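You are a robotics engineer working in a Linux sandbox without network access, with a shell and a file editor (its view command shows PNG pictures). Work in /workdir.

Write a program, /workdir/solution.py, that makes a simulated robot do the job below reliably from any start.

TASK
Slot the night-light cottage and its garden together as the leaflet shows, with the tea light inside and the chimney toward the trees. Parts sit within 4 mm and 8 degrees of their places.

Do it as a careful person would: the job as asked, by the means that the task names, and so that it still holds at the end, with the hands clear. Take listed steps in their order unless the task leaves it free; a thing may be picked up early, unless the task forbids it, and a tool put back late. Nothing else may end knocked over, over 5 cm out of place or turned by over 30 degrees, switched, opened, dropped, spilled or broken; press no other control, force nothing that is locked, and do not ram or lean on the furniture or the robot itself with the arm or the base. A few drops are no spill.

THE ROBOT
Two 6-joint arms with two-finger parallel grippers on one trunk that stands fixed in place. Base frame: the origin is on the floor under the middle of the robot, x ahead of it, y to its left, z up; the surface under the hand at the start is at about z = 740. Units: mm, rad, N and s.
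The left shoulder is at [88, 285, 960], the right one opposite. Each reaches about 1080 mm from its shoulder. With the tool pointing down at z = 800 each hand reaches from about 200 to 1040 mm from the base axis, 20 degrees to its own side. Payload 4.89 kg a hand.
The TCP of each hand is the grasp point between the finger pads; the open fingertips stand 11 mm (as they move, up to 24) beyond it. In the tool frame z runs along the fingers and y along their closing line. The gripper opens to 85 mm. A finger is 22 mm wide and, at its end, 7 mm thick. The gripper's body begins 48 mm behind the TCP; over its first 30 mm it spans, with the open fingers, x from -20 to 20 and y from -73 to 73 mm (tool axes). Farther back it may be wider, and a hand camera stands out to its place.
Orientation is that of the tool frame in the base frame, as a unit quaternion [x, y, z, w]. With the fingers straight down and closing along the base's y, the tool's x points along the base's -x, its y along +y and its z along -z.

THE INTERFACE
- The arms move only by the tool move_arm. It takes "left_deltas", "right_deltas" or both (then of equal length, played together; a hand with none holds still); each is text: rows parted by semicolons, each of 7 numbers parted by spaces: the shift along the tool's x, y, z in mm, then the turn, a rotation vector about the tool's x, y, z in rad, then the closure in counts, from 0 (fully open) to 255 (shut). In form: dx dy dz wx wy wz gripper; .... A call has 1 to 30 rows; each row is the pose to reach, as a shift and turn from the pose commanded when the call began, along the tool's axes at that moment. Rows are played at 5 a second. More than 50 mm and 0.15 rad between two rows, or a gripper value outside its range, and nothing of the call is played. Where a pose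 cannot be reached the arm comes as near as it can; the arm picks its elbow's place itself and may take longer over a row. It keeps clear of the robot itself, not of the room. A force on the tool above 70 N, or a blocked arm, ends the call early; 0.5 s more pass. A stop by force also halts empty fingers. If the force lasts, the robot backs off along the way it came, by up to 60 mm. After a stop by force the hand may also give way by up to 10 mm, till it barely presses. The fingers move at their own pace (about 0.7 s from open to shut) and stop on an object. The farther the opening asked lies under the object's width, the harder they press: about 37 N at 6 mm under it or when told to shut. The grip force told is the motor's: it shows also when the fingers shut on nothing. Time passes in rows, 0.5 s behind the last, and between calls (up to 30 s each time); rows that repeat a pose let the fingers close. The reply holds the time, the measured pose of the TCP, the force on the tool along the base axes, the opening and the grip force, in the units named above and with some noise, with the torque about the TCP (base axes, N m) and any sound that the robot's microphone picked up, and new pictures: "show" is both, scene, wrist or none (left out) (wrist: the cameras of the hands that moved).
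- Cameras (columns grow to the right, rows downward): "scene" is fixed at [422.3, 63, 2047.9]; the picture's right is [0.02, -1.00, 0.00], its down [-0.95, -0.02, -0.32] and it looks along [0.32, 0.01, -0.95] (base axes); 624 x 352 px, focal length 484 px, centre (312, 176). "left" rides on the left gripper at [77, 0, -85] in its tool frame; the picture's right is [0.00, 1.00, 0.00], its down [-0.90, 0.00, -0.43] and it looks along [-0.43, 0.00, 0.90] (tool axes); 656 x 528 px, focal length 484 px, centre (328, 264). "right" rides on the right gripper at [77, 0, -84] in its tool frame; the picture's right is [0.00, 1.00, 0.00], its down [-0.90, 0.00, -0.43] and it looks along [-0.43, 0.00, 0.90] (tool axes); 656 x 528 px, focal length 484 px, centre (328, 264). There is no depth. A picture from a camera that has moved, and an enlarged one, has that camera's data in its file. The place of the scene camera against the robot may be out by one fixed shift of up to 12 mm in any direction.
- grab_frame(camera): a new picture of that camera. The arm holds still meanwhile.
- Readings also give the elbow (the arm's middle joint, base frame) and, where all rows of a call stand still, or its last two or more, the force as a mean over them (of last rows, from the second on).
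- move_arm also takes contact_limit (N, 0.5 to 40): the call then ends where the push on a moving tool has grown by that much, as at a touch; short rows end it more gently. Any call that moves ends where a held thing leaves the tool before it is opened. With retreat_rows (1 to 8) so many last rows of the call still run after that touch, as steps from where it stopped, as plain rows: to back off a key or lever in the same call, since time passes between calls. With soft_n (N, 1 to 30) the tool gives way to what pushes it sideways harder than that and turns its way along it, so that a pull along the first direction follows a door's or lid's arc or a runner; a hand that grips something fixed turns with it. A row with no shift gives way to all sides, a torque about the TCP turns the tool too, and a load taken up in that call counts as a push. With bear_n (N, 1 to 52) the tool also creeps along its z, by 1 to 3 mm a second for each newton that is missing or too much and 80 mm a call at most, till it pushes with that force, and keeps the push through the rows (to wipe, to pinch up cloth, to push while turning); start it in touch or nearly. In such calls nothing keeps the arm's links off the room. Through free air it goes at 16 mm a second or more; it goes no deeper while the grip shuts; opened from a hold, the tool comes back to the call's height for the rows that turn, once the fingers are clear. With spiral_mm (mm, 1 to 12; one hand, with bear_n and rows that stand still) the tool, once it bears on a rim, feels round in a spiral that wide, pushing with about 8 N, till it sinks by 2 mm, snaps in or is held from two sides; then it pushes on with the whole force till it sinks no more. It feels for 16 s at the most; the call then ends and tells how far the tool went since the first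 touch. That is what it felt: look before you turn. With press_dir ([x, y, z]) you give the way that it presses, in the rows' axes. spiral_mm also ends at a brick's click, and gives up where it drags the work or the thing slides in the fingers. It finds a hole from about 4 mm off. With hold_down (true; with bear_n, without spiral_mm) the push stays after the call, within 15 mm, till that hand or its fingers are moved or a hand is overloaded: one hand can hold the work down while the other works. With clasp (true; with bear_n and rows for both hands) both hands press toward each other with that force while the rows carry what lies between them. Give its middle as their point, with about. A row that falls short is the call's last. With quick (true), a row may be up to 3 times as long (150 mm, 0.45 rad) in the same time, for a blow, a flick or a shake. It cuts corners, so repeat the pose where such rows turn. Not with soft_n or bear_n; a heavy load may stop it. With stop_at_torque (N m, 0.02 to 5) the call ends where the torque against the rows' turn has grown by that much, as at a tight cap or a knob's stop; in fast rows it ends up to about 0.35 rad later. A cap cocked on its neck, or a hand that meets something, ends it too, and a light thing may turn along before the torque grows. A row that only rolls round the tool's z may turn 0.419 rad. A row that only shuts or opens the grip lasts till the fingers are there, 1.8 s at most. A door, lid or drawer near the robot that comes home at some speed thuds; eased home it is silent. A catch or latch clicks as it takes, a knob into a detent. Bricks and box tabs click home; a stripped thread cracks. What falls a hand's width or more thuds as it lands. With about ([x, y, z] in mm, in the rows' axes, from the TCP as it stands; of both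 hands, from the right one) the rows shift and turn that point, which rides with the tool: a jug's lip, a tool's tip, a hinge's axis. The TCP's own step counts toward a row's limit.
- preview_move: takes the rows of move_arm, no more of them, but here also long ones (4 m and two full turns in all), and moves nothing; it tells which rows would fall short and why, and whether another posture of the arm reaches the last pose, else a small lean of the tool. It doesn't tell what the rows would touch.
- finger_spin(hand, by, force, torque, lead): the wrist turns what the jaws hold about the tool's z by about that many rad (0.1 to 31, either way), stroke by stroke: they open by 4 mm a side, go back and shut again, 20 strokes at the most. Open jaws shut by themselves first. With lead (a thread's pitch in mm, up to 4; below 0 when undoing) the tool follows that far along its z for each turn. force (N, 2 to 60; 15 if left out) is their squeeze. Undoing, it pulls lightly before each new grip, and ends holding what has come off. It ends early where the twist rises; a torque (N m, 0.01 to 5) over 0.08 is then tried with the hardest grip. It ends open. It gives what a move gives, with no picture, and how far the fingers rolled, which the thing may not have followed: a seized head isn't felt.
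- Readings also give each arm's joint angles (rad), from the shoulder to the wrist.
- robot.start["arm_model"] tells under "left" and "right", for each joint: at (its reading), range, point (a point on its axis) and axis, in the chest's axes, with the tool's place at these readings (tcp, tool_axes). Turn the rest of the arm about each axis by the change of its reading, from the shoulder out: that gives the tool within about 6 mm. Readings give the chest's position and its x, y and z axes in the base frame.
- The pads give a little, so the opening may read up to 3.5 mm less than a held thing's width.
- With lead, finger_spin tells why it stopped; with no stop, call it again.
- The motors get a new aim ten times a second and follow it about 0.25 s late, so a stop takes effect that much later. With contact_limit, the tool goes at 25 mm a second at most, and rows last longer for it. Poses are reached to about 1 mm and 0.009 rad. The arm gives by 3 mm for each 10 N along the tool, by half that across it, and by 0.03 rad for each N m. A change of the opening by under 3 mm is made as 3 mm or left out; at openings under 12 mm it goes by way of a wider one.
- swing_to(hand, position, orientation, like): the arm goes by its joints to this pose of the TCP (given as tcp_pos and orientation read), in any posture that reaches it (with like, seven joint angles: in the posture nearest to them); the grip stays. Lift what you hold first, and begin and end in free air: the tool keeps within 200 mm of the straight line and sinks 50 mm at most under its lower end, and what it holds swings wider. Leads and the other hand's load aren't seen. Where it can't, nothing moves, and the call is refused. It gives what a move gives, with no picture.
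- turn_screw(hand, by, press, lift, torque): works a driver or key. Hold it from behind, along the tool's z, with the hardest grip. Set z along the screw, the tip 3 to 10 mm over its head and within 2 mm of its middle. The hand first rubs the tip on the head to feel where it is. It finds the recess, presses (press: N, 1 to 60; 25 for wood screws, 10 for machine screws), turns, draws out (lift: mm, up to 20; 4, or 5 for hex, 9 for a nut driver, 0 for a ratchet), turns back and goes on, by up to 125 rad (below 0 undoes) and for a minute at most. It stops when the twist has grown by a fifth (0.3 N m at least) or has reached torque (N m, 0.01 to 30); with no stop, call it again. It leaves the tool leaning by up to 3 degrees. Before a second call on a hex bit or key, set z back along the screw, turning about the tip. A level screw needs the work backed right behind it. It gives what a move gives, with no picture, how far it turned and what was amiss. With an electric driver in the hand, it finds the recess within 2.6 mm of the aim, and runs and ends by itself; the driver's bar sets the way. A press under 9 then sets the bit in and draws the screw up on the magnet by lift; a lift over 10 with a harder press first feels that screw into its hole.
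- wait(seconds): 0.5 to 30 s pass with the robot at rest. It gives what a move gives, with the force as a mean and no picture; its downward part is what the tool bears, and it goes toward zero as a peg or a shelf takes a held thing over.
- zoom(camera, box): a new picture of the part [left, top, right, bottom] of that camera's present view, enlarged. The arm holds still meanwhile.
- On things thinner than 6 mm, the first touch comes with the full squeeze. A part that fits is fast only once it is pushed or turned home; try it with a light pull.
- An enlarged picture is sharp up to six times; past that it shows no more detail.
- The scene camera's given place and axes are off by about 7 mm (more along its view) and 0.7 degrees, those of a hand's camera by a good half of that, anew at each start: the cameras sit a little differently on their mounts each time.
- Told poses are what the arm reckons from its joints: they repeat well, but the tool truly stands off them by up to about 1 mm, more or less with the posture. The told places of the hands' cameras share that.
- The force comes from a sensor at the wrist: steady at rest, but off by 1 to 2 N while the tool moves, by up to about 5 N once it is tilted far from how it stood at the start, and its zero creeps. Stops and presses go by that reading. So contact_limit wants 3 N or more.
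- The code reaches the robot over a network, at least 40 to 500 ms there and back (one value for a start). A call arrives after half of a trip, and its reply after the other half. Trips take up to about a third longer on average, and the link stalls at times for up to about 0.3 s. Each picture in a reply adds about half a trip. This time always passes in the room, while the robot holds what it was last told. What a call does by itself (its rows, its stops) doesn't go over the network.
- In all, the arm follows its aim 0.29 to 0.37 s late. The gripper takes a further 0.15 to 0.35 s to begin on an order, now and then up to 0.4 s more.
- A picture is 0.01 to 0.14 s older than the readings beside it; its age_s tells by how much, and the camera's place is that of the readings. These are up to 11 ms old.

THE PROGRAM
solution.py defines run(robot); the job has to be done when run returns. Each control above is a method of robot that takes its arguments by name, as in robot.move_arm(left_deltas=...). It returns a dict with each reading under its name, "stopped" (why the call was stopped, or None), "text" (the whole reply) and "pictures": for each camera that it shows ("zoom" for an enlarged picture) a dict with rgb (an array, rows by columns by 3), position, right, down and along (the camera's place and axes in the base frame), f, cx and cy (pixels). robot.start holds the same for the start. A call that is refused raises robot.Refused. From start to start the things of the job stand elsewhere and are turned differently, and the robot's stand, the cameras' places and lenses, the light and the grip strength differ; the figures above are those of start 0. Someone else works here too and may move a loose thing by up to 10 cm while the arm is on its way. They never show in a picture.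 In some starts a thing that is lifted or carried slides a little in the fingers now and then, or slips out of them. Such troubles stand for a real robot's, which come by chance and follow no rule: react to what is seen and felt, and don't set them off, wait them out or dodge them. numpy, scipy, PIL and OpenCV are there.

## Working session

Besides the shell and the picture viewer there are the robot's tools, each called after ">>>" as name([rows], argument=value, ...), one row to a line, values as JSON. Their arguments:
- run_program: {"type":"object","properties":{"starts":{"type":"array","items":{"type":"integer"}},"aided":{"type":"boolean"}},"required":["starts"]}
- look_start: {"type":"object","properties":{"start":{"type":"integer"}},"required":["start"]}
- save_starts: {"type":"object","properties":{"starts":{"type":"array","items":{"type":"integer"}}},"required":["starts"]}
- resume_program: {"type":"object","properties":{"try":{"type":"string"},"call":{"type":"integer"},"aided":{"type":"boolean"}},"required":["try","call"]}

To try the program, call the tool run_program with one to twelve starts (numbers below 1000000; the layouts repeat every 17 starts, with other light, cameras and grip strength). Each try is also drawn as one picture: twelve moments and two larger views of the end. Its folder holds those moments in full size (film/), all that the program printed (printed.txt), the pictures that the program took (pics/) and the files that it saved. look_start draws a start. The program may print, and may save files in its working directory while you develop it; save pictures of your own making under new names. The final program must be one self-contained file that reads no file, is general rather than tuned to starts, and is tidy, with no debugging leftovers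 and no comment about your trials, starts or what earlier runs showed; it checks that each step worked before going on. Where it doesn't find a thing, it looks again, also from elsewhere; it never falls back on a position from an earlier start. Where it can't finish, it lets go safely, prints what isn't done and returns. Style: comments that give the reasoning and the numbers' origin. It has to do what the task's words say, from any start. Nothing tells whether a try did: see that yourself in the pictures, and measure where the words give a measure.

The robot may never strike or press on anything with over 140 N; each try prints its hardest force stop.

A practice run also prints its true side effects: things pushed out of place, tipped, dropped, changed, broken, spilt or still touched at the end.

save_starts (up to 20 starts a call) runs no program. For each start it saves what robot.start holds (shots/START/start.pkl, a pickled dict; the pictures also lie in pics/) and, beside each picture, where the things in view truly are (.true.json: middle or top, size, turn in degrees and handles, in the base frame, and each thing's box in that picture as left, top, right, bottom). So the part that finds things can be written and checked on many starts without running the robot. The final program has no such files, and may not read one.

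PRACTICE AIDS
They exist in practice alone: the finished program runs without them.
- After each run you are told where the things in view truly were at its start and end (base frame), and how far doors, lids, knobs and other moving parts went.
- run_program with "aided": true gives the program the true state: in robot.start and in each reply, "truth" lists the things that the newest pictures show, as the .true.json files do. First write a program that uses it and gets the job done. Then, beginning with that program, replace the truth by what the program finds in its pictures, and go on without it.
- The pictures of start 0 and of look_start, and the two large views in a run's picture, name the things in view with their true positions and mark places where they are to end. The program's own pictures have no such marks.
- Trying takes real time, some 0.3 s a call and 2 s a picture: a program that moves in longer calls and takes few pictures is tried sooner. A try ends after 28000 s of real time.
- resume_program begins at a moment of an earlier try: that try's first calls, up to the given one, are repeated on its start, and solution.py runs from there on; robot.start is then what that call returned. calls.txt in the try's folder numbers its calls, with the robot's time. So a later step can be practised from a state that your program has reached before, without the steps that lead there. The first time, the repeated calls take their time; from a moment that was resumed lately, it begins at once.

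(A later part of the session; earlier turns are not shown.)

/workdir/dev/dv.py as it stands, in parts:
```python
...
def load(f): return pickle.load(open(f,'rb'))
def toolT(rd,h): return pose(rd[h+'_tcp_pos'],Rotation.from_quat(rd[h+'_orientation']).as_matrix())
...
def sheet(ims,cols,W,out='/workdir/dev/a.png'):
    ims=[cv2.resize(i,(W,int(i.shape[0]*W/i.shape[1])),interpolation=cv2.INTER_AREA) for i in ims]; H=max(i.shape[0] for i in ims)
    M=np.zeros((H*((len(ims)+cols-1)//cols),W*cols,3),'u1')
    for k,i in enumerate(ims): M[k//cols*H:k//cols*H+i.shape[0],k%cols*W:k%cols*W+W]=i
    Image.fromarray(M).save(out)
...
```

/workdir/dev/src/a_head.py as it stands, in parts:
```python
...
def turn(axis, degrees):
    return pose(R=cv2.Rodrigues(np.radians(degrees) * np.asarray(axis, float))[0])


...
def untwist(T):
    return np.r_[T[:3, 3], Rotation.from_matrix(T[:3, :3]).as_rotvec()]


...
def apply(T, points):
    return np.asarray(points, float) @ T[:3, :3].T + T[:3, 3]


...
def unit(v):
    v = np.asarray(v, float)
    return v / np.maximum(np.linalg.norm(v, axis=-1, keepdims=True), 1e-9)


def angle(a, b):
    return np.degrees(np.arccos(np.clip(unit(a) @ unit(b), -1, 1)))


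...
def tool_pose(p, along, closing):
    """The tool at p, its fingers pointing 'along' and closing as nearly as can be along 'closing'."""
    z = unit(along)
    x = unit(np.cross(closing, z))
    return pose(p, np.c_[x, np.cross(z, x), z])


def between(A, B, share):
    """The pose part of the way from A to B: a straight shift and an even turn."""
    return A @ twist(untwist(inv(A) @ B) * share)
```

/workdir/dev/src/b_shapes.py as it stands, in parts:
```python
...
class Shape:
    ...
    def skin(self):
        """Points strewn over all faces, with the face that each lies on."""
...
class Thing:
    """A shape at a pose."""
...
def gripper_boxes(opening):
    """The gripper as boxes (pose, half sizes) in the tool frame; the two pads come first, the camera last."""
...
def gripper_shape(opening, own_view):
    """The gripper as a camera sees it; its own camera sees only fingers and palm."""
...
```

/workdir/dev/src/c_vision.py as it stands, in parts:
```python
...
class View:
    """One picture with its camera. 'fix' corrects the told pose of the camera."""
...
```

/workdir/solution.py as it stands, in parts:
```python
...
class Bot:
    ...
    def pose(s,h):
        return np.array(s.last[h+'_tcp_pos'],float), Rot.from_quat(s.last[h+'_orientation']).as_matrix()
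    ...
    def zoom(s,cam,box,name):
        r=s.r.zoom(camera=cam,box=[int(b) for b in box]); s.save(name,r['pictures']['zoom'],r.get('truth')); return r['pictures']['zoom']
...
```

View /workdir/dev/a.png

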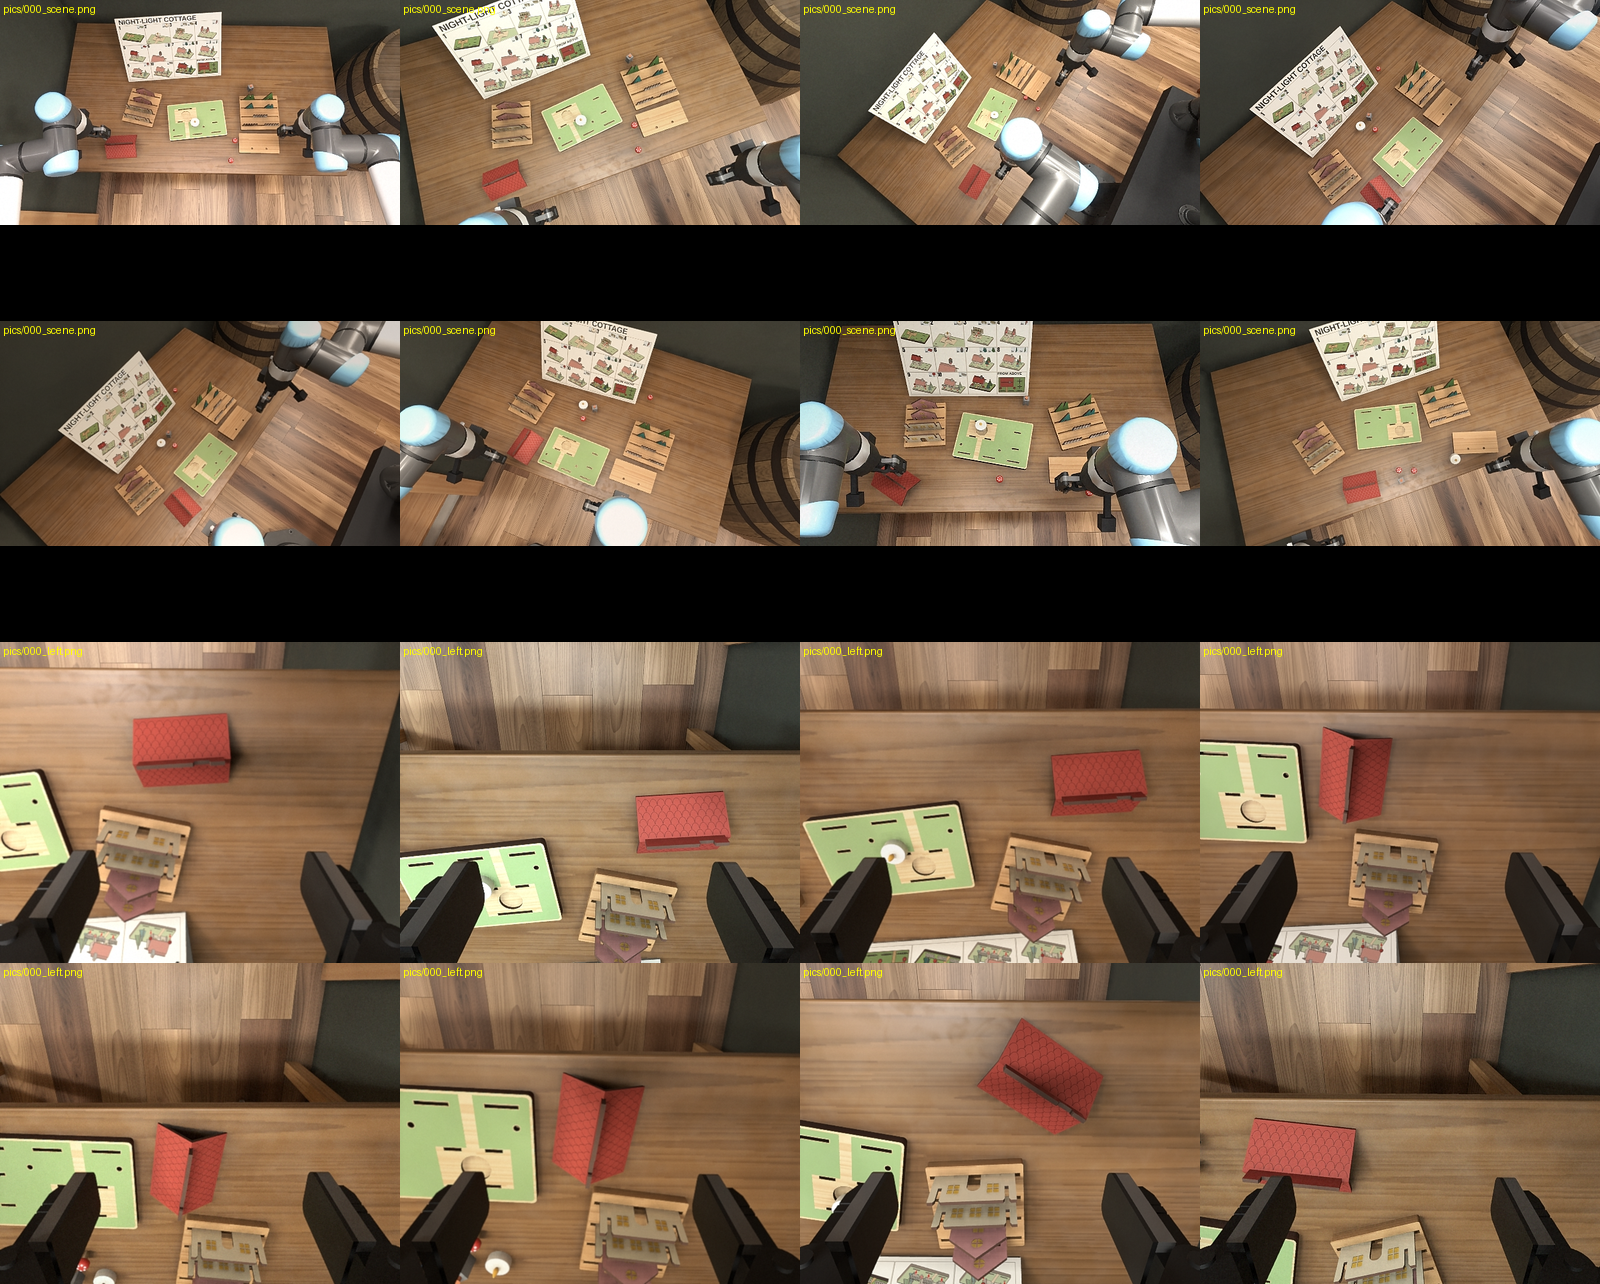

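```bash
cd /workdir
cat > dev/src/e_arms.py <<'EOF'

# ---------------------------------------------------------------- the arms

# Read off the arm model: both long links, the wrist's steps aside and ahead, and wrist to TCP.
UPPER_ARM, FOREARM, SIDE_STEP, WRIST_STEP, TOOL_LENGTH = 425.0, 392.0, 134.0, 100.0, 242.0
ROLL_LIMIT = 170.0                       # the last joint turns 175 degrees either way
LINK_RADIUS = 52.0
_PITCH = np.radians(25.5)                # each hand camera leans this far toward the fingers
CAMERA = tool_pose((77, 0, -85), (-np.sin(_PITCH), 0, np.cos(_PITCH)), -X)
OPENINGS, COUNTS = (0, 4.8, 11.2, 21.3, 35.3, 52.4, 85.1), (255, 240, 220, 190, 150, 100, 0)


class Arm:
    """What an arm can reach in the posture that it starts in: elbow up, wrist ahead."""

    def __init__(self, start, hand):
        chest = pose(start['chest position'], np.transpose(start['chest axes']))
        self.shoulder = apply(chest, start['arm_model'][hand]['point'][0])
        self.side = np.sign(self.shoulder[1])
        self.rest = tool_pose((560, 370 * self.side, 1040), -Z, Y)

    def wrist(self, p, along):
        """The arm's plane (outward and across), the wrist's middle axis, and the forearm's end in that plane."""
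        centre = p - TOOL_LENGTH * along - self.shoulder
        swing = np.arctan2(centre[1], centre[0]) + self.side * np.arcsin(SIDE_STEP / max(np.hypot(*centre[:2]), 200))
        out = np.array([np.cos(swing), np.sin(swing), 0])
        across = np.array([-out[1], out[0], 0])
        axis = unit(np.cross(along, across))
        end = centre - WRIST_STEP * axis
        return out, across, axis, np.array([end @ out, end[2]])

    def roll(self, T):
        axis = self.wrist(T[:3, 3], T[:3, 2])[2]
        return np.degrees(np.arctan2(np.cross(T[:3, 0], axis) @ T[:3, 2], -T[:3, 0] @ axis))

    def rolled(self, p, along, roll):
        return tool_pose(p, along, np.cross(self.wrist(p, along)[2], along)) @ turn(Z, roll)

    def stretch(self, p, along):
        """How much farther (mm) the arm could stretch."""
        return UPPER_ARM + FOREARM - np.linalg.norm(self.wrist(p, along)[3])

    def spare(self, T):
        """How far the pose is inside the arm's range; below zero it is out of reach."""
        out, across, axis, end = self.wrist(T[:3, 3], T[:3, 2])
        length = np.linalg.norm(end)
        # The wrist locks when the tool lies across the arm's plane, and folds up when it points back.
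        awkward = abs(T[:3, 2] @ across) > 0.88 or axis[2] < -0.8 or axis @ out < -0.1 or end[0] < 150 or length < 260
        return -100 if awkward or abs(self.roll(T)) > ROLL_LIMIT else UPPER_ARM + FOREARM - length

    def links(self, T):
        """Points along the middle of the arm's links, from the upper arm to the wrist."""
        out, across, axis, end = self.wrist(T[:3, 3], T[:3, 2])
        length = min(np.linalg.norm(end), UPPER_ARM + FOREARM)
        rise = np.arctan2(end[1], end[0]) + np.arccos(np.clip(
            (UPPER_ARM ** 2 + length ** 2 - FOREARM ** 2) / (2 * UPPER_ARM * length), -1, 1))
        inward, centre = -self.side * SIDE_STEP * across, T[:3, 3] - TOOL_LENGTH * T[:3, 2]
        elbow = self.shoulder + UPPER_ARM * (np.cos(rise) * out + np.sin(rise) * Z)
        knuckle = centre - WRIST_STEP * axis
        joints = np.array([self.shoulder + inward, elbow + inward, elbow, knuckle - inward, knuckle, centre])
        return np.vstack([np.linspace(a, b, n) for a, b, n in zip(joints, joints[1:], (8, 3, 9, 3, 3))])

    def bulk(self, T):
        """The links and the gripper with its camera, as points at most LINK_RADIUS inside the skin."""
        hand = [(0, 0, -190), (0, 0, -140), (55, 0, -100), (0, 30, -80), (0, -30, -80), (0, 15, -25), (0, -15, -25)]
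        return np.vstack([self.links(T), apply(T, hand)])

    def sweep(self, A, B, level=None):
        """Poses from A to B by way of a height; where the arm would fall short, the tool leans outward."""
        a, b = A[:3, 3], B[:3, 3]
        level = max(a[2], b[2]) if level is None else level
        rolls, poses = (self.roll(A), self.roll(B)), []
        steps = int(max(np.linalg.norm((b - a)[:2]) / 20, abs(rolls[1] - rolls[0]) / 6, angle(A[:3, 2], B[:3, 2]) / 4)) + 2
        way = [(np.r_[a[:2], z], 0) for z in np.arange(a[2], level, 15)]
        way += [(np.r_[(a + (b - a) * share)[:2], level], share) for share in np.linspace(0, 1, steps)]
        way += [(np.r_[b[:2], z], 1) for z in np.arange(b[2], level, 15)[::-1]]
        for p, share in way[1:-1]:
            along = unit(A[:3, 2] * (1 - share) + B[:3, 2] * share)
            for _ in range(40):
                if self.stretch(p, along) > 1:
                    break
                along = unit(along + 0.015 * unit(p - self.shoulder))
            poses.append(self.rolled(p, along, rolls[0] * (1 - share) + rolls[1] * share))
        return poses + [B]


def gripper_gaps(T, opening, points):
    """For each of the gripper's boxes, how far it is from the nearest of the points (40 at most)."""
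    frames, halves = gripper_boxes(round(opening))
    local = apply(inv(T), points)
    local = local[np.all(np.abs(local - (20, 0, -120)) < (110, 110, 180), axis=1)]
    if not len(local):
        return np.full(len(frames), 40.0)
    outside = np.abs((local - frames[:, None, :3, 3]) @ frames[:, :3, :3]) - halves[:, None]
    gaps = np.sqrt((np.maximum(outside, 0) ** 2).sum(2)) + np.minimum(outside.max(2), 0)
    return np.minimum(gaps.min(1), 40)


def gripper_lows(T, opening):
    """The height of the lowest corner of each of the gripper's boxes."""
    frames, halves = gripper_boxes(round(opening))
    frames = T @ frames
    return frames[:, 2, 3] - np.sum(np.abs(frames[:, 2, :3]) * halves, axis=1)


class Rig:
    """The robot's controls in terms of poses."""

    def __init__(self, robot):
        self.robot, self.now = robot, robot.start
        self.arms = {hand: Arm(robot.start, hand) for hand in HANDS}
        self.aims = {hand: self.tool(hand) for hand in HANDS}        # rows count from the commanded pose
        self.counts = {hand: 0 for hand in HANDS}
        self.fixes = {hand: np.eye(4) for hand in HANDS}             # how each camera truly sits on its mount
        self.casts = {hand: np.zeros(3) for hand in HANDS}           # and how it tints colours

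    def tool(self, hand):
        return pose(self.now[hand + '_tcp_pos'], Rotation.from_quat(self.now[hand + '_orientation']).as_matrix())

    def opening(self, hand):
        return max(self.now[hand + '_opening'], 0.0)

    def force(self, hand):
        return np.array(self.now[hand + '_wrist_force'])

    def play(self, hand, poses, **options):
        """Plays poses as rows; returns why the robot stopped early, or None."""
        for first in range(0, len(poses), 30):
            part = poses[first:first + 30]
            rows = [' '.join('%.4f' % v for v in untwist(inv(self.aims[hand]) @ T)) + ' %d' % self.counts[hand] for T in part]
            self.now = self.robot.move_arm(**{hand + '_deltas': ';'.join(rows)}, **options)
            self.aims[hand] = self.tool(hand) if self.now['stopped'] or 'bear_n' in options else part[-1]
            if self.now['stopped']:
                return self.now['stopped']
        return None

    def follow(self, hand, poses, pace=45.0, **options):
        """Moves through the poses at 'pace' mm a row at most, starting and ending gently."""
        poses = [self.aims[hand]] + list(poses)
        # A turn counts as 5.7 mm a degree, which keeps the fastest row under the limit of 0.15 rad.
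        marks = np.cumsum([0] + [max(mm, 5.7 * degrees, 1e-6) for mm, degrees in map(gap, poses, poses[1:])])
        rows, done = [], 0.0
        while done < marks[-1]:
            done = min(done + min(pace, 8 + done, 6 + (marks[-1] - done) / 2), marks[-1])
            k = min(np.searchsorted(marks, done), len(marks) - 1)
            rows.append(between(poses[k - 1], poses[k], (done - marks[k - 1]) / (marks[k] - marks[k - 1])))
        return self.play(hand, rows + rows[-1:], **options)

    def settle(self, hand, T):
        """Takes up what is left between the tool and T. The joints' steps alone leave 1 mm and half a degree."""
        mm, degrees = gap(self.tool(hand), T)
        if mm > 1.5 or degrees > 0.8:
            self.aims[hand] = self.tool(hand)
            self.follow(hand, [T], 15)

    def open_to(self, hand, opening):
        counts = int(round(np.interp(opening, OPENINGS, COUNTS)))
        if counts != self.counts[hand]:
            self.counts[hand] = counts
            self.play(hand, [self.aims[hand]] * 4)

    def view(self, hand, around=None, radius=0):
        """A picture from a hand's camera; enlarged to a ball around a point, if one is given."""
        box = None
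        if around is not None:
            lens = self.robot.start['pictures'][hand]
            size, p = np.array(lens['rgb'].shape[1::-1]), apply(inv(self.tool(hand) @ CAMERA @ self.fixes[hand]), around)
            half = size / 2 * np.clip(2 * radius * lens['f'] / max(p[2], 50) / size[1], 1 / 5, 1)
            middle = np.clip(p[:2] / max(p[2], 50) * lens['f'] + (lens['cx'], lens['cy']), half, size - half)
            box = [int(v) for v in np.r_[middle - half, middle + half]] if half[0] < 0.4 * size[0] else None
        self.now = self.robot.zoom(camera=hand, box=box) if box else self.robot.grab_frame(camera=hand)
        view = View(self.now['pictures']['zoom' if box else hand], self.fixes[hand], self.casts[hand])
        view.hand, view.tool = hand, pose(self.now[hand + '_tcp_pos'], view.told[:3, :3] @ CAMERA[:3, :3].T)
        view.hands = [Thing('hand', view.tool, gripper_shape(round(self.opening(hand), 1), True)),
                      Thing('hand', self.tool(OTHER[hand]), gripper_shape(round(self.opening(OTHER[hand]), 1), False))]
        return view


def camera_pose(target, distance, azimuth, elevation, twirl=0):
    """The tool pose whose camera sees the target from that direction, a little above the fingers in the picture."""
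    a, e = np.radians([azimuth, elevation])
    toward = -np.array([np.cos(a) * np.cos(e), np.sin(a) * np.cos(e), np.sin(e)])
    upward = np.array([-np.cos(a) * np.sin(e), -np.sin(a) * np.sin(e), np.cos(e)])
    return tool_pose(target - distance * toward, toward, upward) @ turn(Z, twirl) @ turn(X, -6) @ inv(CAMERA)
EOF
cat > dev/build.sh <<'EOF'
#!/bin/bash
# build.sh [extra files...] : joins dev/src into solution.py
cd /workdir; cat dev/src/*.py "$@" > solution.py; python3 -m py_compile solution.py && wc -l solution.py
EOF
chmod +x dev/build.sh
cat > dev/t3.py <<'EOF'
from dv import *
print(CAMERA[:3,:3]-NM)
s=load('../shots/0/start.pkl')
import glob
for f in glob.glob('../runs/005_start5/cal_*[0-7].pkl')[:8]+glob.glob('../runs/006_start5/*.pkl')[:6]:
    p,rd,_=load(f)
    for h in HANDS:
        a=Arm(s,h); T=toolT(rd,h)
        if abs(T[2,2])<.99: print(h,round(a.roll(T),1),round(np.degrees(rd[h+'_joint angles'][6]),1),a.links(T)[11]-rd[h+'_elbow'],np.array(gap(a.rolled(T[:3,3],T[:3,2],a.roll(T)),T)),round(a.spare(T)))
print(camera_pose(np.array([800,0,740.]),300,180,70))
EOF
cd dev; python3 t3.py
```

```text
[[ 0.  0.  0.]
 [ 0.  0.  0.]
 [-0.  0.  0.]]
right 69.5 69.5 [ 1.31 -7.19  0.15] [0. 0.] 109
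left 52.6 -52.6 [2.56 6.23 3.65] [0. 0.] 0
right -34.7 -34.8 [ 2.1  -6.82  1.77] [0. 0.] 9
left -76.4 76.3 [2.29 6.4  0.09] [0. 0.] 75
right 22.8 22.8 [ 2.65 -6.63 -0.12] [0. 0.] 251
left 82.6 -82.8 [0.66 6.75 0.32] [0. 0.] -100
right -82.5 -82.8 [ 0.17 -6.59 -0.6 ] [0. 0.] -100
left 83.7 -83.8 [ 0.53  6.97 -0.52] [0. 0.] -100
left 83.7 -83.7 [0.56 7.55 0.07] [0. 0.] -100
left 82.9 -82.9 [0.62 7.4  0.32] [0. 0.] -100
[[ -1.     0.     0.01 775.13]
 [  0.     1.    -0.     0.  ]
 [ -0.01   0.    -1.   937.58]
 [  0.     0.     0.     1.  ]]
```

```bash
cd /workdir; cat > dev/x_collect.py <<'EOF'

import pickle
def colour_costs(l): return np.zeros(l.shape[:-1]+(len(MATERIALS),),'f4')
def run(robot):
    rig=Rig(robot); out=[]; truth={}
    def note(r):
        for t in r.get('truth',[]): truth[(t['name'],tuple(t['centre']))]=t
    note(robot.start)
    def go(h,T):
        arm=rig.arms[h]; s=rig.follow(h,arm.sweep(rig.aims[h],T))
        g=gap(rig.tool(h),T)
        if s or g[0]>2: print(h,T[:3,3].round(),s,np.round(g,1))
    def shot(h,tag,*a):
        v=rig.view(h,*a); note(rig.now)
        out.append((tag,h,list(rig.now['pictures'].values())[0],{k:x for k,x in rig.now.items() if k not in('pictures','truth')})); return v
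    def look(h,P,d,az,el):
        arm=rig.arms[h]; best=None
        for da in range(-180,180,15):
            for de in (0,10,-10,20):
                for tw in (0,45,-45,90,-90):
                    T=camera_pose(P,d,az+da,min(el+de,88),tw)
                    if arm.spare(T)<5 or T[2,3]<870 or arm.bulk(T)[:,0].max()>950 or (arm.bulk(T)[:,1]*arm.side).min()<-170: continue
                    c=abs(da)+abs(de)*2+abs(tw)*.5+angle(T[:3,2],-Z)*.5
                    if best is None or c<best[0]: best=c,T
        if best: go(h,best[1])
        return best
    for h in HANDS: go(h,rig.arms[h].rest)
    for h in HANDS:
        s=rig.arms[h].side
        for p,yaw in (((660,350*s,1050),0),((660,60*s,1050),0),((850,330*s,1020),-80*s)):
            go(h,pose(p)@turn(Z,yaw)@tool_pose((0,0,0),-Z,Y)); shot(h,'survey')
        B=[np.array(t['centre']) for t in truth.values() if 'base' in t['name']][0]
        for az,el in ((180,50),(90*s,50),(135*s,80),(-120*s,65)):
            if look(h,B,290,az,el): shot(h,'cal')
        seen=[]
        for t in list(truth.values()):
            P=np.array(t['centre'])
            if 'base' in t['name'] or P[1]*s<0 or any(np.linalg.norm(P-q)<70 for q in seen): continue
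            seen.append(P)
            if look(h,P,300,180 if t['size'][1]==5 else 130*s,50): shot(h,'close',P,85)
        go(h,rig.arms[h].rest)
    r=robot.grab_frame(camera='scene'); note(r)
    pickle.dump((out,list(truth.values()),r['pictures']['scene']),open('data.pkl','wb')); print(len(out),len(truth))
EOF
dev/build.sh dev/x_collect.py
```

```text
868 solution.py
```

>>> run_program(starts=[3,8], aided=true)

```text
start 3: the program crashed; ended at 10 s after 4 calls; force stops 0; side effects: none; picture: runs/011_start3/film.png
truly, at the start (base frame, mm): cottage garden base middle [894.0, -37.0, 748.0], turned -101.0 degrees; battery tea light middle [647.0, -331.0, 757.0], turned 90.0 degrees; cottage door wall middle [856.0, 227.0, 778.0], turned -85.0 degrees; cottage window wall middle [896.0, 231.0, 778.0], turned -85.0 degrees; pink cottage gable middle [936.0, 235.0, 786.0], turned -85.0 degrees; pink cottage gable middle [975.0, 238.0, 786.0], turned -85.0 degrees; red cottage roof middle [694.0, 157.0, 771.0], turned 51.0 degrees; grey chimney middle [1026.0, -240.0, 749.0], turned -69.0 degrees; green tree stem middle [962.0, -243.0, 781.0], turned -90.0 degrees; green tree crown middle [963.0, -327.0, 789.0], turned -90.0 degrees; teal tree stem middle [923.0, -328.0, 772.0], turned -90.0 degrees; teal tree crown middle [922.0, -244.0, 779.0], turned -90.0 degrees; white picket fence middle [842.0, -241.0, 762.0], turned -90.0 degrees; white picket fence middle [843.0, -331.0, 762.0], turned -90.0 degrees; white picket fence middle [883.0, -286.0, 762.0], turned -90.0 degrees; red toadstool middle [713.0, -21.0, 757.0], turned 15.0 degrees
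truly, at the end (base frame, mm): cottage garden base middle [894.0, -37.0, 748.0], turned -101.0 degrees; battery tea light middle [647.0, -331.0, 757.0], turned 90.0 degrees; cottage door wall middle [856.0, 227.0, 778.0], turned -85.0 degrees; cottage window wall middle [896.0, 231.0, 778.0], turned -85.0 degrees; pink cottage gable middle [936.0, 235.0, 786.0], turned -85.0 degrees; pink cottage gable middle [975.0, 238.0, 786.0], turned -85.0 degrees; red cottage roof middle [694.0, 157.0, 771.0], turned 51.0 degrees; grey chimney middle [1026.0, -240.0, 749.0], turned -69.0 degrees; green tree stem middle [962.0, -243.0, 781.0], turned -90.0 degrees; green tree crown middle [963.0, -327.0, 789.0], turned -90.0 degrees; teal tree stem middle [923.0, -328.0, 772.0], turned -90.0 degrees; teal tree crown middle [922.0, -244.0, 779.0], turned -90.0 degrees; white picket fence middle [842.0, -241.0, 762.0], turned -90.0 degrees; white picket fence middle [843.0, -331.0, 762.0], turned -90.0 degrees; white picket fence middle [883.0, -286.0, 762.0], turned -90.0 degrees; red toadstool middle [713.0, -21.0, 757.0], turned 15.0 degrees
Traceback (most recent call last):
  File "solution.py", line 856, in run
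    go(h,pose(p)@turn(Z,yaw)@tool_pose((0,0,0),-Z,Y)); shot(h,'survey')
                                                       ~~~~^^^^^^^^^^^^
  File "solution.py", line 839, in shot
    v=rig.view(h,*a); note(rig.now)
  File "solution.py", line 814, in view
    view.hand, view.tool = hand, pose(self.now[hand + '_tcp_pos'], view.told[:3, :3] @ CAMERA[:3, :3].T)
                                      ~~~~~~~~^^^^^^^^^^^^^^^^^^^
KeyError: 'left_tcp_pos'

start 8: the program crashed; ended at 9 s after 4 calls; force stops 0; side effects: none; picture: runs/011_start8/film.png
truly, at the start (base frame, mm): cottage garden base middle [749.0, -11.0, 748.0], turned -11.0 degrees; battery tea light middle [622.0, 79.0, 764.0], turned -17.0 degrees; cottage door wall middle [841.0, 202.0, 778.0], turned -77.0 degrees; cottage window wall middle [880.0, 211.0, 778.0], turned -77.0 degrees; pink cottage gable middle [919.0, 220.0, 786.0], turned -77.0 degrees; pink cottage gable middle [958.0, 229.0, 786.0], turned -77.0 degrees; red cottage roof middle [711.0, 253.0, 771.0], turned 101.0 degrees; grey chimney middle [904.0, -57.0, 762.0], turned -177.0 degrees; green tree stem middle [984.0, -184.0, 781.0], turned -95.0 degrees; green tree crown middle [977.0, -268.0, 789.0], turned -95.0 degrees; teal tree stem middle [937.0, -264.0, 772.0], turned -95.0 degrees; teal tree crown middle [944.0, -181.0, 779.0], turned -95.0 degrees; white picket fence middle [865.0, -171.0, 762.0], turned -95.0 degrees; white picket fence middle [857.0, -260.0, 762.0], turned -95.0 degrees; white picket fence middle [901.0, -219.0, 762.0], turned -95.0 degrees; red toadstool middle [647.0, -300.0, 757.0], turned 0.0 degrees
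truly, at the end (base frame, mm): cottage garden base middle [749.0, -11.0, 748.0], turned -11.0 degrees; battery tea light middle [622.0, 79.0, 764.0], turned -17.0 degrees; cottage door wall middle [841.0, 202.0, 778.0], turned -77.0 degrees; cottage window wall middle [880.0, 211.0, 778.0], turned -77.0 degrees; pink cottage gable middle [919.0, 220.0, 786.0], turned -77.0 degrees; pink cottage gable middle [958.0, 229.0, 786.0], turned -77.0 degrees; red cottage roof middle [711.0, 253.0, 771.0], turned 101.0 degrees; grey chimney middle [904.0, -57.0, 762.0], turned -177.0 degrees; green tree stem middle [984.0, -184.0, 781.0], turned -95.0 degrees; green tree crown middle [977.0, -268.0, 789.0], turned -95.0 degrees; teal tree stem middle [937.0, -264.0, 772.0], turned -95.0 degrees; teal tree crown middle [944.0, -181.0, 779.0], turned -95.0 degrees; white picket fence middle [865.0, -171.0, 762.0], turned -95.0 degrees; white picket fence middle [857.0, -260.0, 762.0], turned -95.0 degrees; white picket fence middle [901.0, -219.0, 762.0], turned -95.0 degrees; red toadstool middle [647.0, -300.0, 757.0], turned 0.0 degrees
Traceback (most recent call last):
  File "solution.py", line 856, in run
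    go(h,pose(p)@turn(Z,yaw)@tool_pose((0,0,0),-Z,Y)); shot(h,'survey')
                                                       ~~~~^^^^^^^^^^^^
  File "solution.py", line 839, in shot
    v=rig.view(h,*a); note(rig.now)
  File "solution.py", line 814, in view
    view.hand, view.tool = hand, pose(self.now[hand + '_tcp_pos'], view.told[:3, :3] @ CAMERA[:3, :3].T)
                                      ~~~~~~~~^^^^^^^^^^^^^^^^^^^
KeyError: 'left_tcp_pos'
```

```bash
cd /workdir; python3 - <<'EOF'
f='dev/src/e_arms.py'; s=open(f).read()
s=s.replace("""        self.now = self.robot.zoom(camera=hand, box=box) if box else self.robot.grab_frame(camera=hand)
        view = View(self.now['pictures']['zoom' if box else hand], self.fixes[hand], self.casts[hand])""","""        reply = self.robot.zoom(camera=hand, box=box) if box else self.robot.grab_frame(camera=hand)
        view = View(reply['pictures']['zoom' if box else hand], self.fixes[hand], self.casts[hand])""")
open(f,'w').write(s)
f='dev/x_collect.py'; s=open(f).read()
s=s.replace("""    rig=Rig(robot); out=[]; truth={}
""","""    class W:
        def __getattr__(s,n):
            a=getattr(robot,n)
            if not callable(a): return a
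            def f(**k):
                s.last=a(**k); return s.last
            return f
    w=W(); rig=Rig(w); out=[]; truth={}
""").replace("note(rig.now)","note(w.last)").replace("list(rig.now['pictures'].values())[0]","list(w.last['pictures'].values())[0]")
open(f,'w').write(s)
EOF
dev/build.sh dev/x_collect.py
```

```text
875 solution.py
```

>>> run_program(starts=[3], aided=true)

```text
start 3: the program ran to its end; ended at 124 s after 54 calls; force stops 0; side effects: none; picture: runs/012_start3/film.png
truly, at the start (base frame, mm): cottage garden base middle [894.0, -37.0, 748.0], turned -101.0 degrees; battery tea light middle [647.0, -331.0, 757.0], turned 90.0 degrees; cottage door wall middle [856.0, 227.0, 778.0], turned -85.0 degrees; cottage window wall middle [896.0, 231.0, 778.0], turned -85.0 degrees; pink cottage gable middle [936.0, 235.0, 786.0], turned -85.0 degrees; pink cottage gable middle [975.0, 238.0, 786.0], turned -85.0 degrees; red cottage roof middle [694.0, 157.0, 771.0], turned 51.0 degrees; grey chimney middle [1026.0, -240.0, 749.0], turned -69.0 degrees; green tree stem middle [962.0, -243.0, 781.0], turned -90.0 degrees; green tree crown middle [963.0, -327.0, 789.0], turned -90.0 degrees; teal tree stem middle [923.0, -328.0, 772.0], turned -90.0 degrees; teal tree crown middle [922.0, -244.0, 779.0], turned -90.0 degrees; white picket fence middle [842.0, -241.0, 762.0], turned -90.0 degrees; white picket fence middle [843.0, -331.0, 762.0], turned -90.0 degrees; white picket fence middle [883.0, -286.0, 762.0], turned -90.0 degrees; red toadstool middle [713.0, -21.0, 757.0], turned 15.0 degrees
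truly, at the end (base frame, mm): cottage garden base middle [894.0, -37.0, 748.0], turned -101.0 degrees; battery tea light middle [647.0, -331.0, 757.0], turned 90.0 degrees; cottage door wall middle [856.0, 227.0, 778.0], turned -85.0 degrees; cottage window wall middle [896.0, 231.0, 778.0], turned -85.0 degrees; pink cottage gable middle [936.0, 235.0, 786.0], turned -85.0 degrees; pink cottage gable middle [975.0, 238.0, 786.0], turned -85.0 degrees; red cottage roof middle [694.0, 157.0, 771.0], turned 51.0 degrees; grey chimney middle [1026.0, -240.0, 749.0], turned -69.0 degrees; green tree stem middle [962.0, -243.0, 781.0], turned -90.0 degrees; green tree crown middle [963.0, -327.0, 789.0], turned -90.0 degrees; teal tree stem middle [923.0, -328.0, 772.0], turned -90.0 degrees; teal tree crown middle [922.0, -244.0, 779.0], turned -90.0 degrees; white picket fence middle [842.0, -241.0, 762.0], turned -90.0 degrees; white picket fence middle [843.0, -331.0, 762.0], turned -90.0 degrees; white picket fence middle [883.0, -286.0, 762.0], turned -90.0 degrees; red toadstool middle [713.0, -21.0, 757.0], turned 15.0 degrees
24 16
```

```bash
cd /workdir/dev; cat >> dv.py <<'EOF'
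def views_of(out):
    vs=[]
    for tag,h,p,rd in out:
        v=View(p); v.tag=tag; v.hand=h; v.tool=pose(rd[h+'_tcp_pos'],v.told[:3,:3]@CAMERA[:3,:3].T)
        v.hands=[Thing('hand',v.tool,gripper_shape(round(max(0,rd[h+'_opening']),1),True)),Thing('hand',toolT(rd,OTHER[h]),gripper_shape(round(max(0,rd[OTHER[h]+'_opening']),1),False))]
        vs.append(v)
    return vs
EOF
python3 - <<'EOF'
from dv import *
out,truth,sc=load('../runs/012_start3/data.pkl'); vs=views_of(out)
sheet([v.rgb for v in vs],6,290)
EOF
```

```text
(no output)
```

View /workdir/dev/a.png

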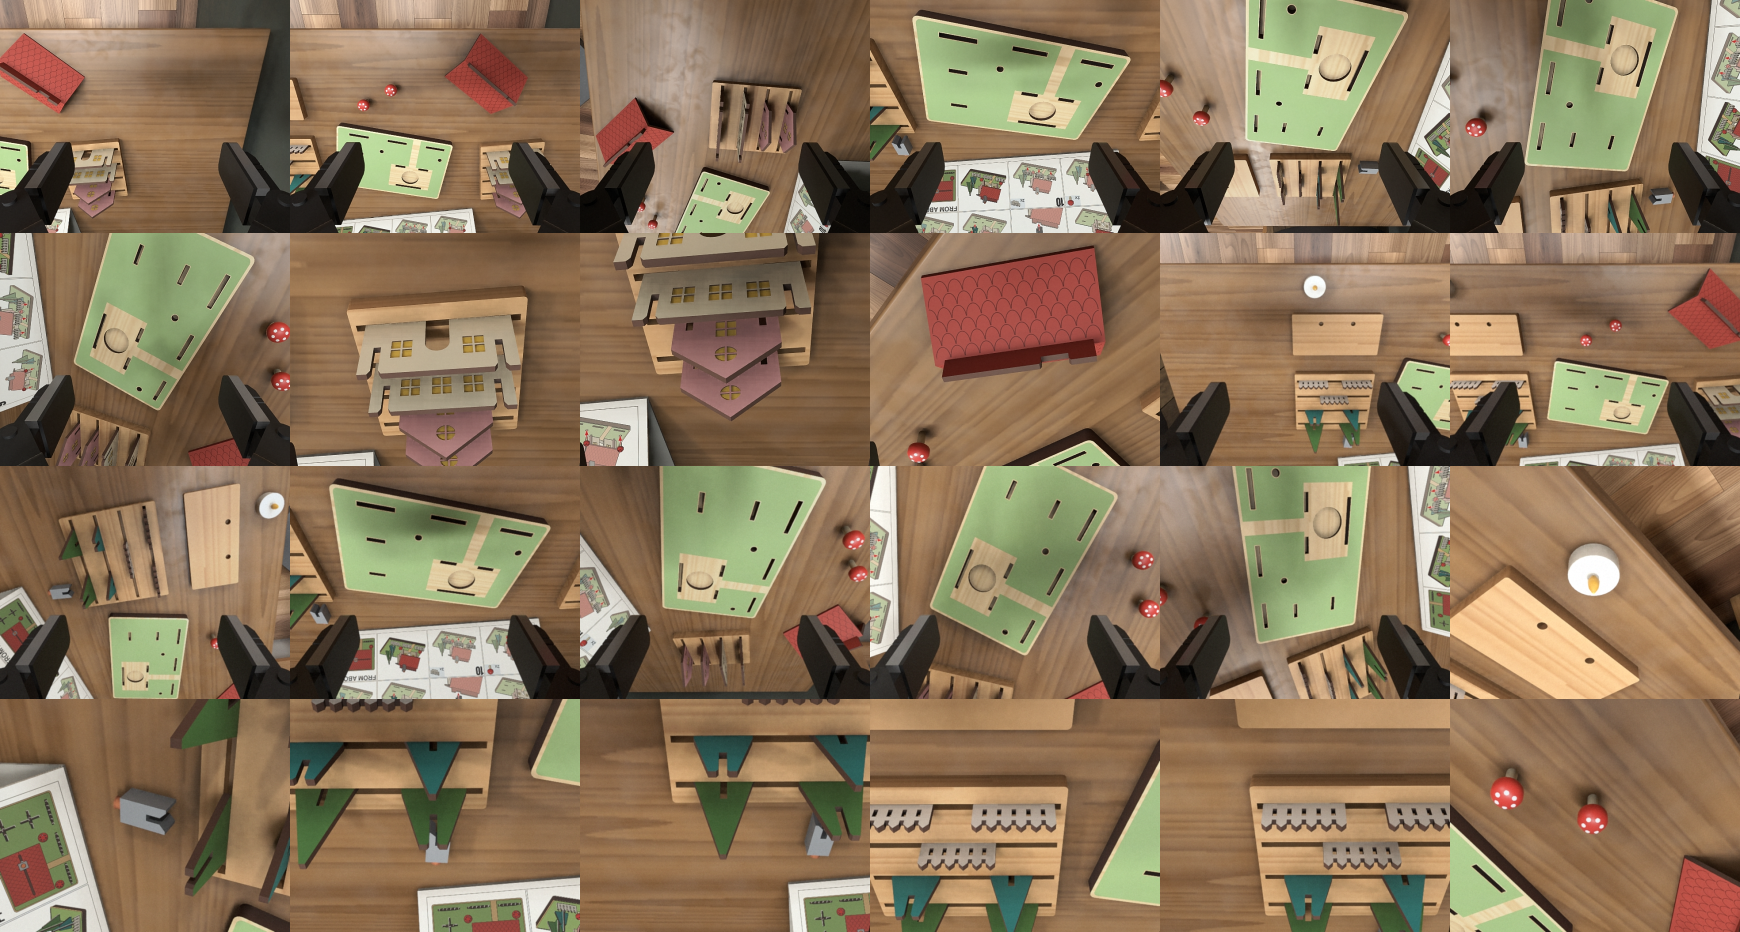

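```bash
cd /workdir; python3 - <<'EOF'
f='dev/x_collect.py'; s=open(f).read()
s=s.replace("""        for p,yaw in (((660,350*s,1050),0),((660,60*s,1050),0),((850,330*s,1020),-80*s)):
            go(h,pose(p)@turn(Z,yaw)@tool_pose((0,0,0),-Z,Y)); shot(h,'survey')""","""        for x,y,az,el in ((720,330,180,74),(950,290,125,65),(940,50,170,60),(720,70,180,74)):
            go(h,camera_pose(np.array([x,y*s,740.]),460,az*s,el)); shot(h,'survey')""")
s=s.replace("((180,50),(90*s,50),(135*s,80),(-120*s,65))","((180,50),(90*s,50),(-120*s,70))").replace("look(h,B,290,","look(h,B,310,").replace("<70 for","<95 for")
open(f,'w').write(s)
EOF
cd dev; python3 - <<'EOF'
from dv import *
s=load('../shots/0/start.pkl'); a=Arm(s,'left')
for x,y,az,el in ((720,330,180,74),(950,290,125,65),(940,50,170,60),(720,70,180,74)):
    T=camera_pose(np.array([x,y,740.]),460,az,el); print(T[:3,3],a.spare(T),a.roll(T))
EOF
cd ..; dev/build.sh dev/x_collect.py
```

```text
[ 664.87  330.   1092.64] 179.39652250921972 4.08790964561208
[ 887.13  379.79 1079.67] 28.906872415674798 62.876462521918334
[ 803.31   74.1  1068.83] 73.18685021488159 -5.772425130947025
[ 664.87   70.   1092.64] 107.5982367241603 -18.57782542019711
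875 solution.py
```

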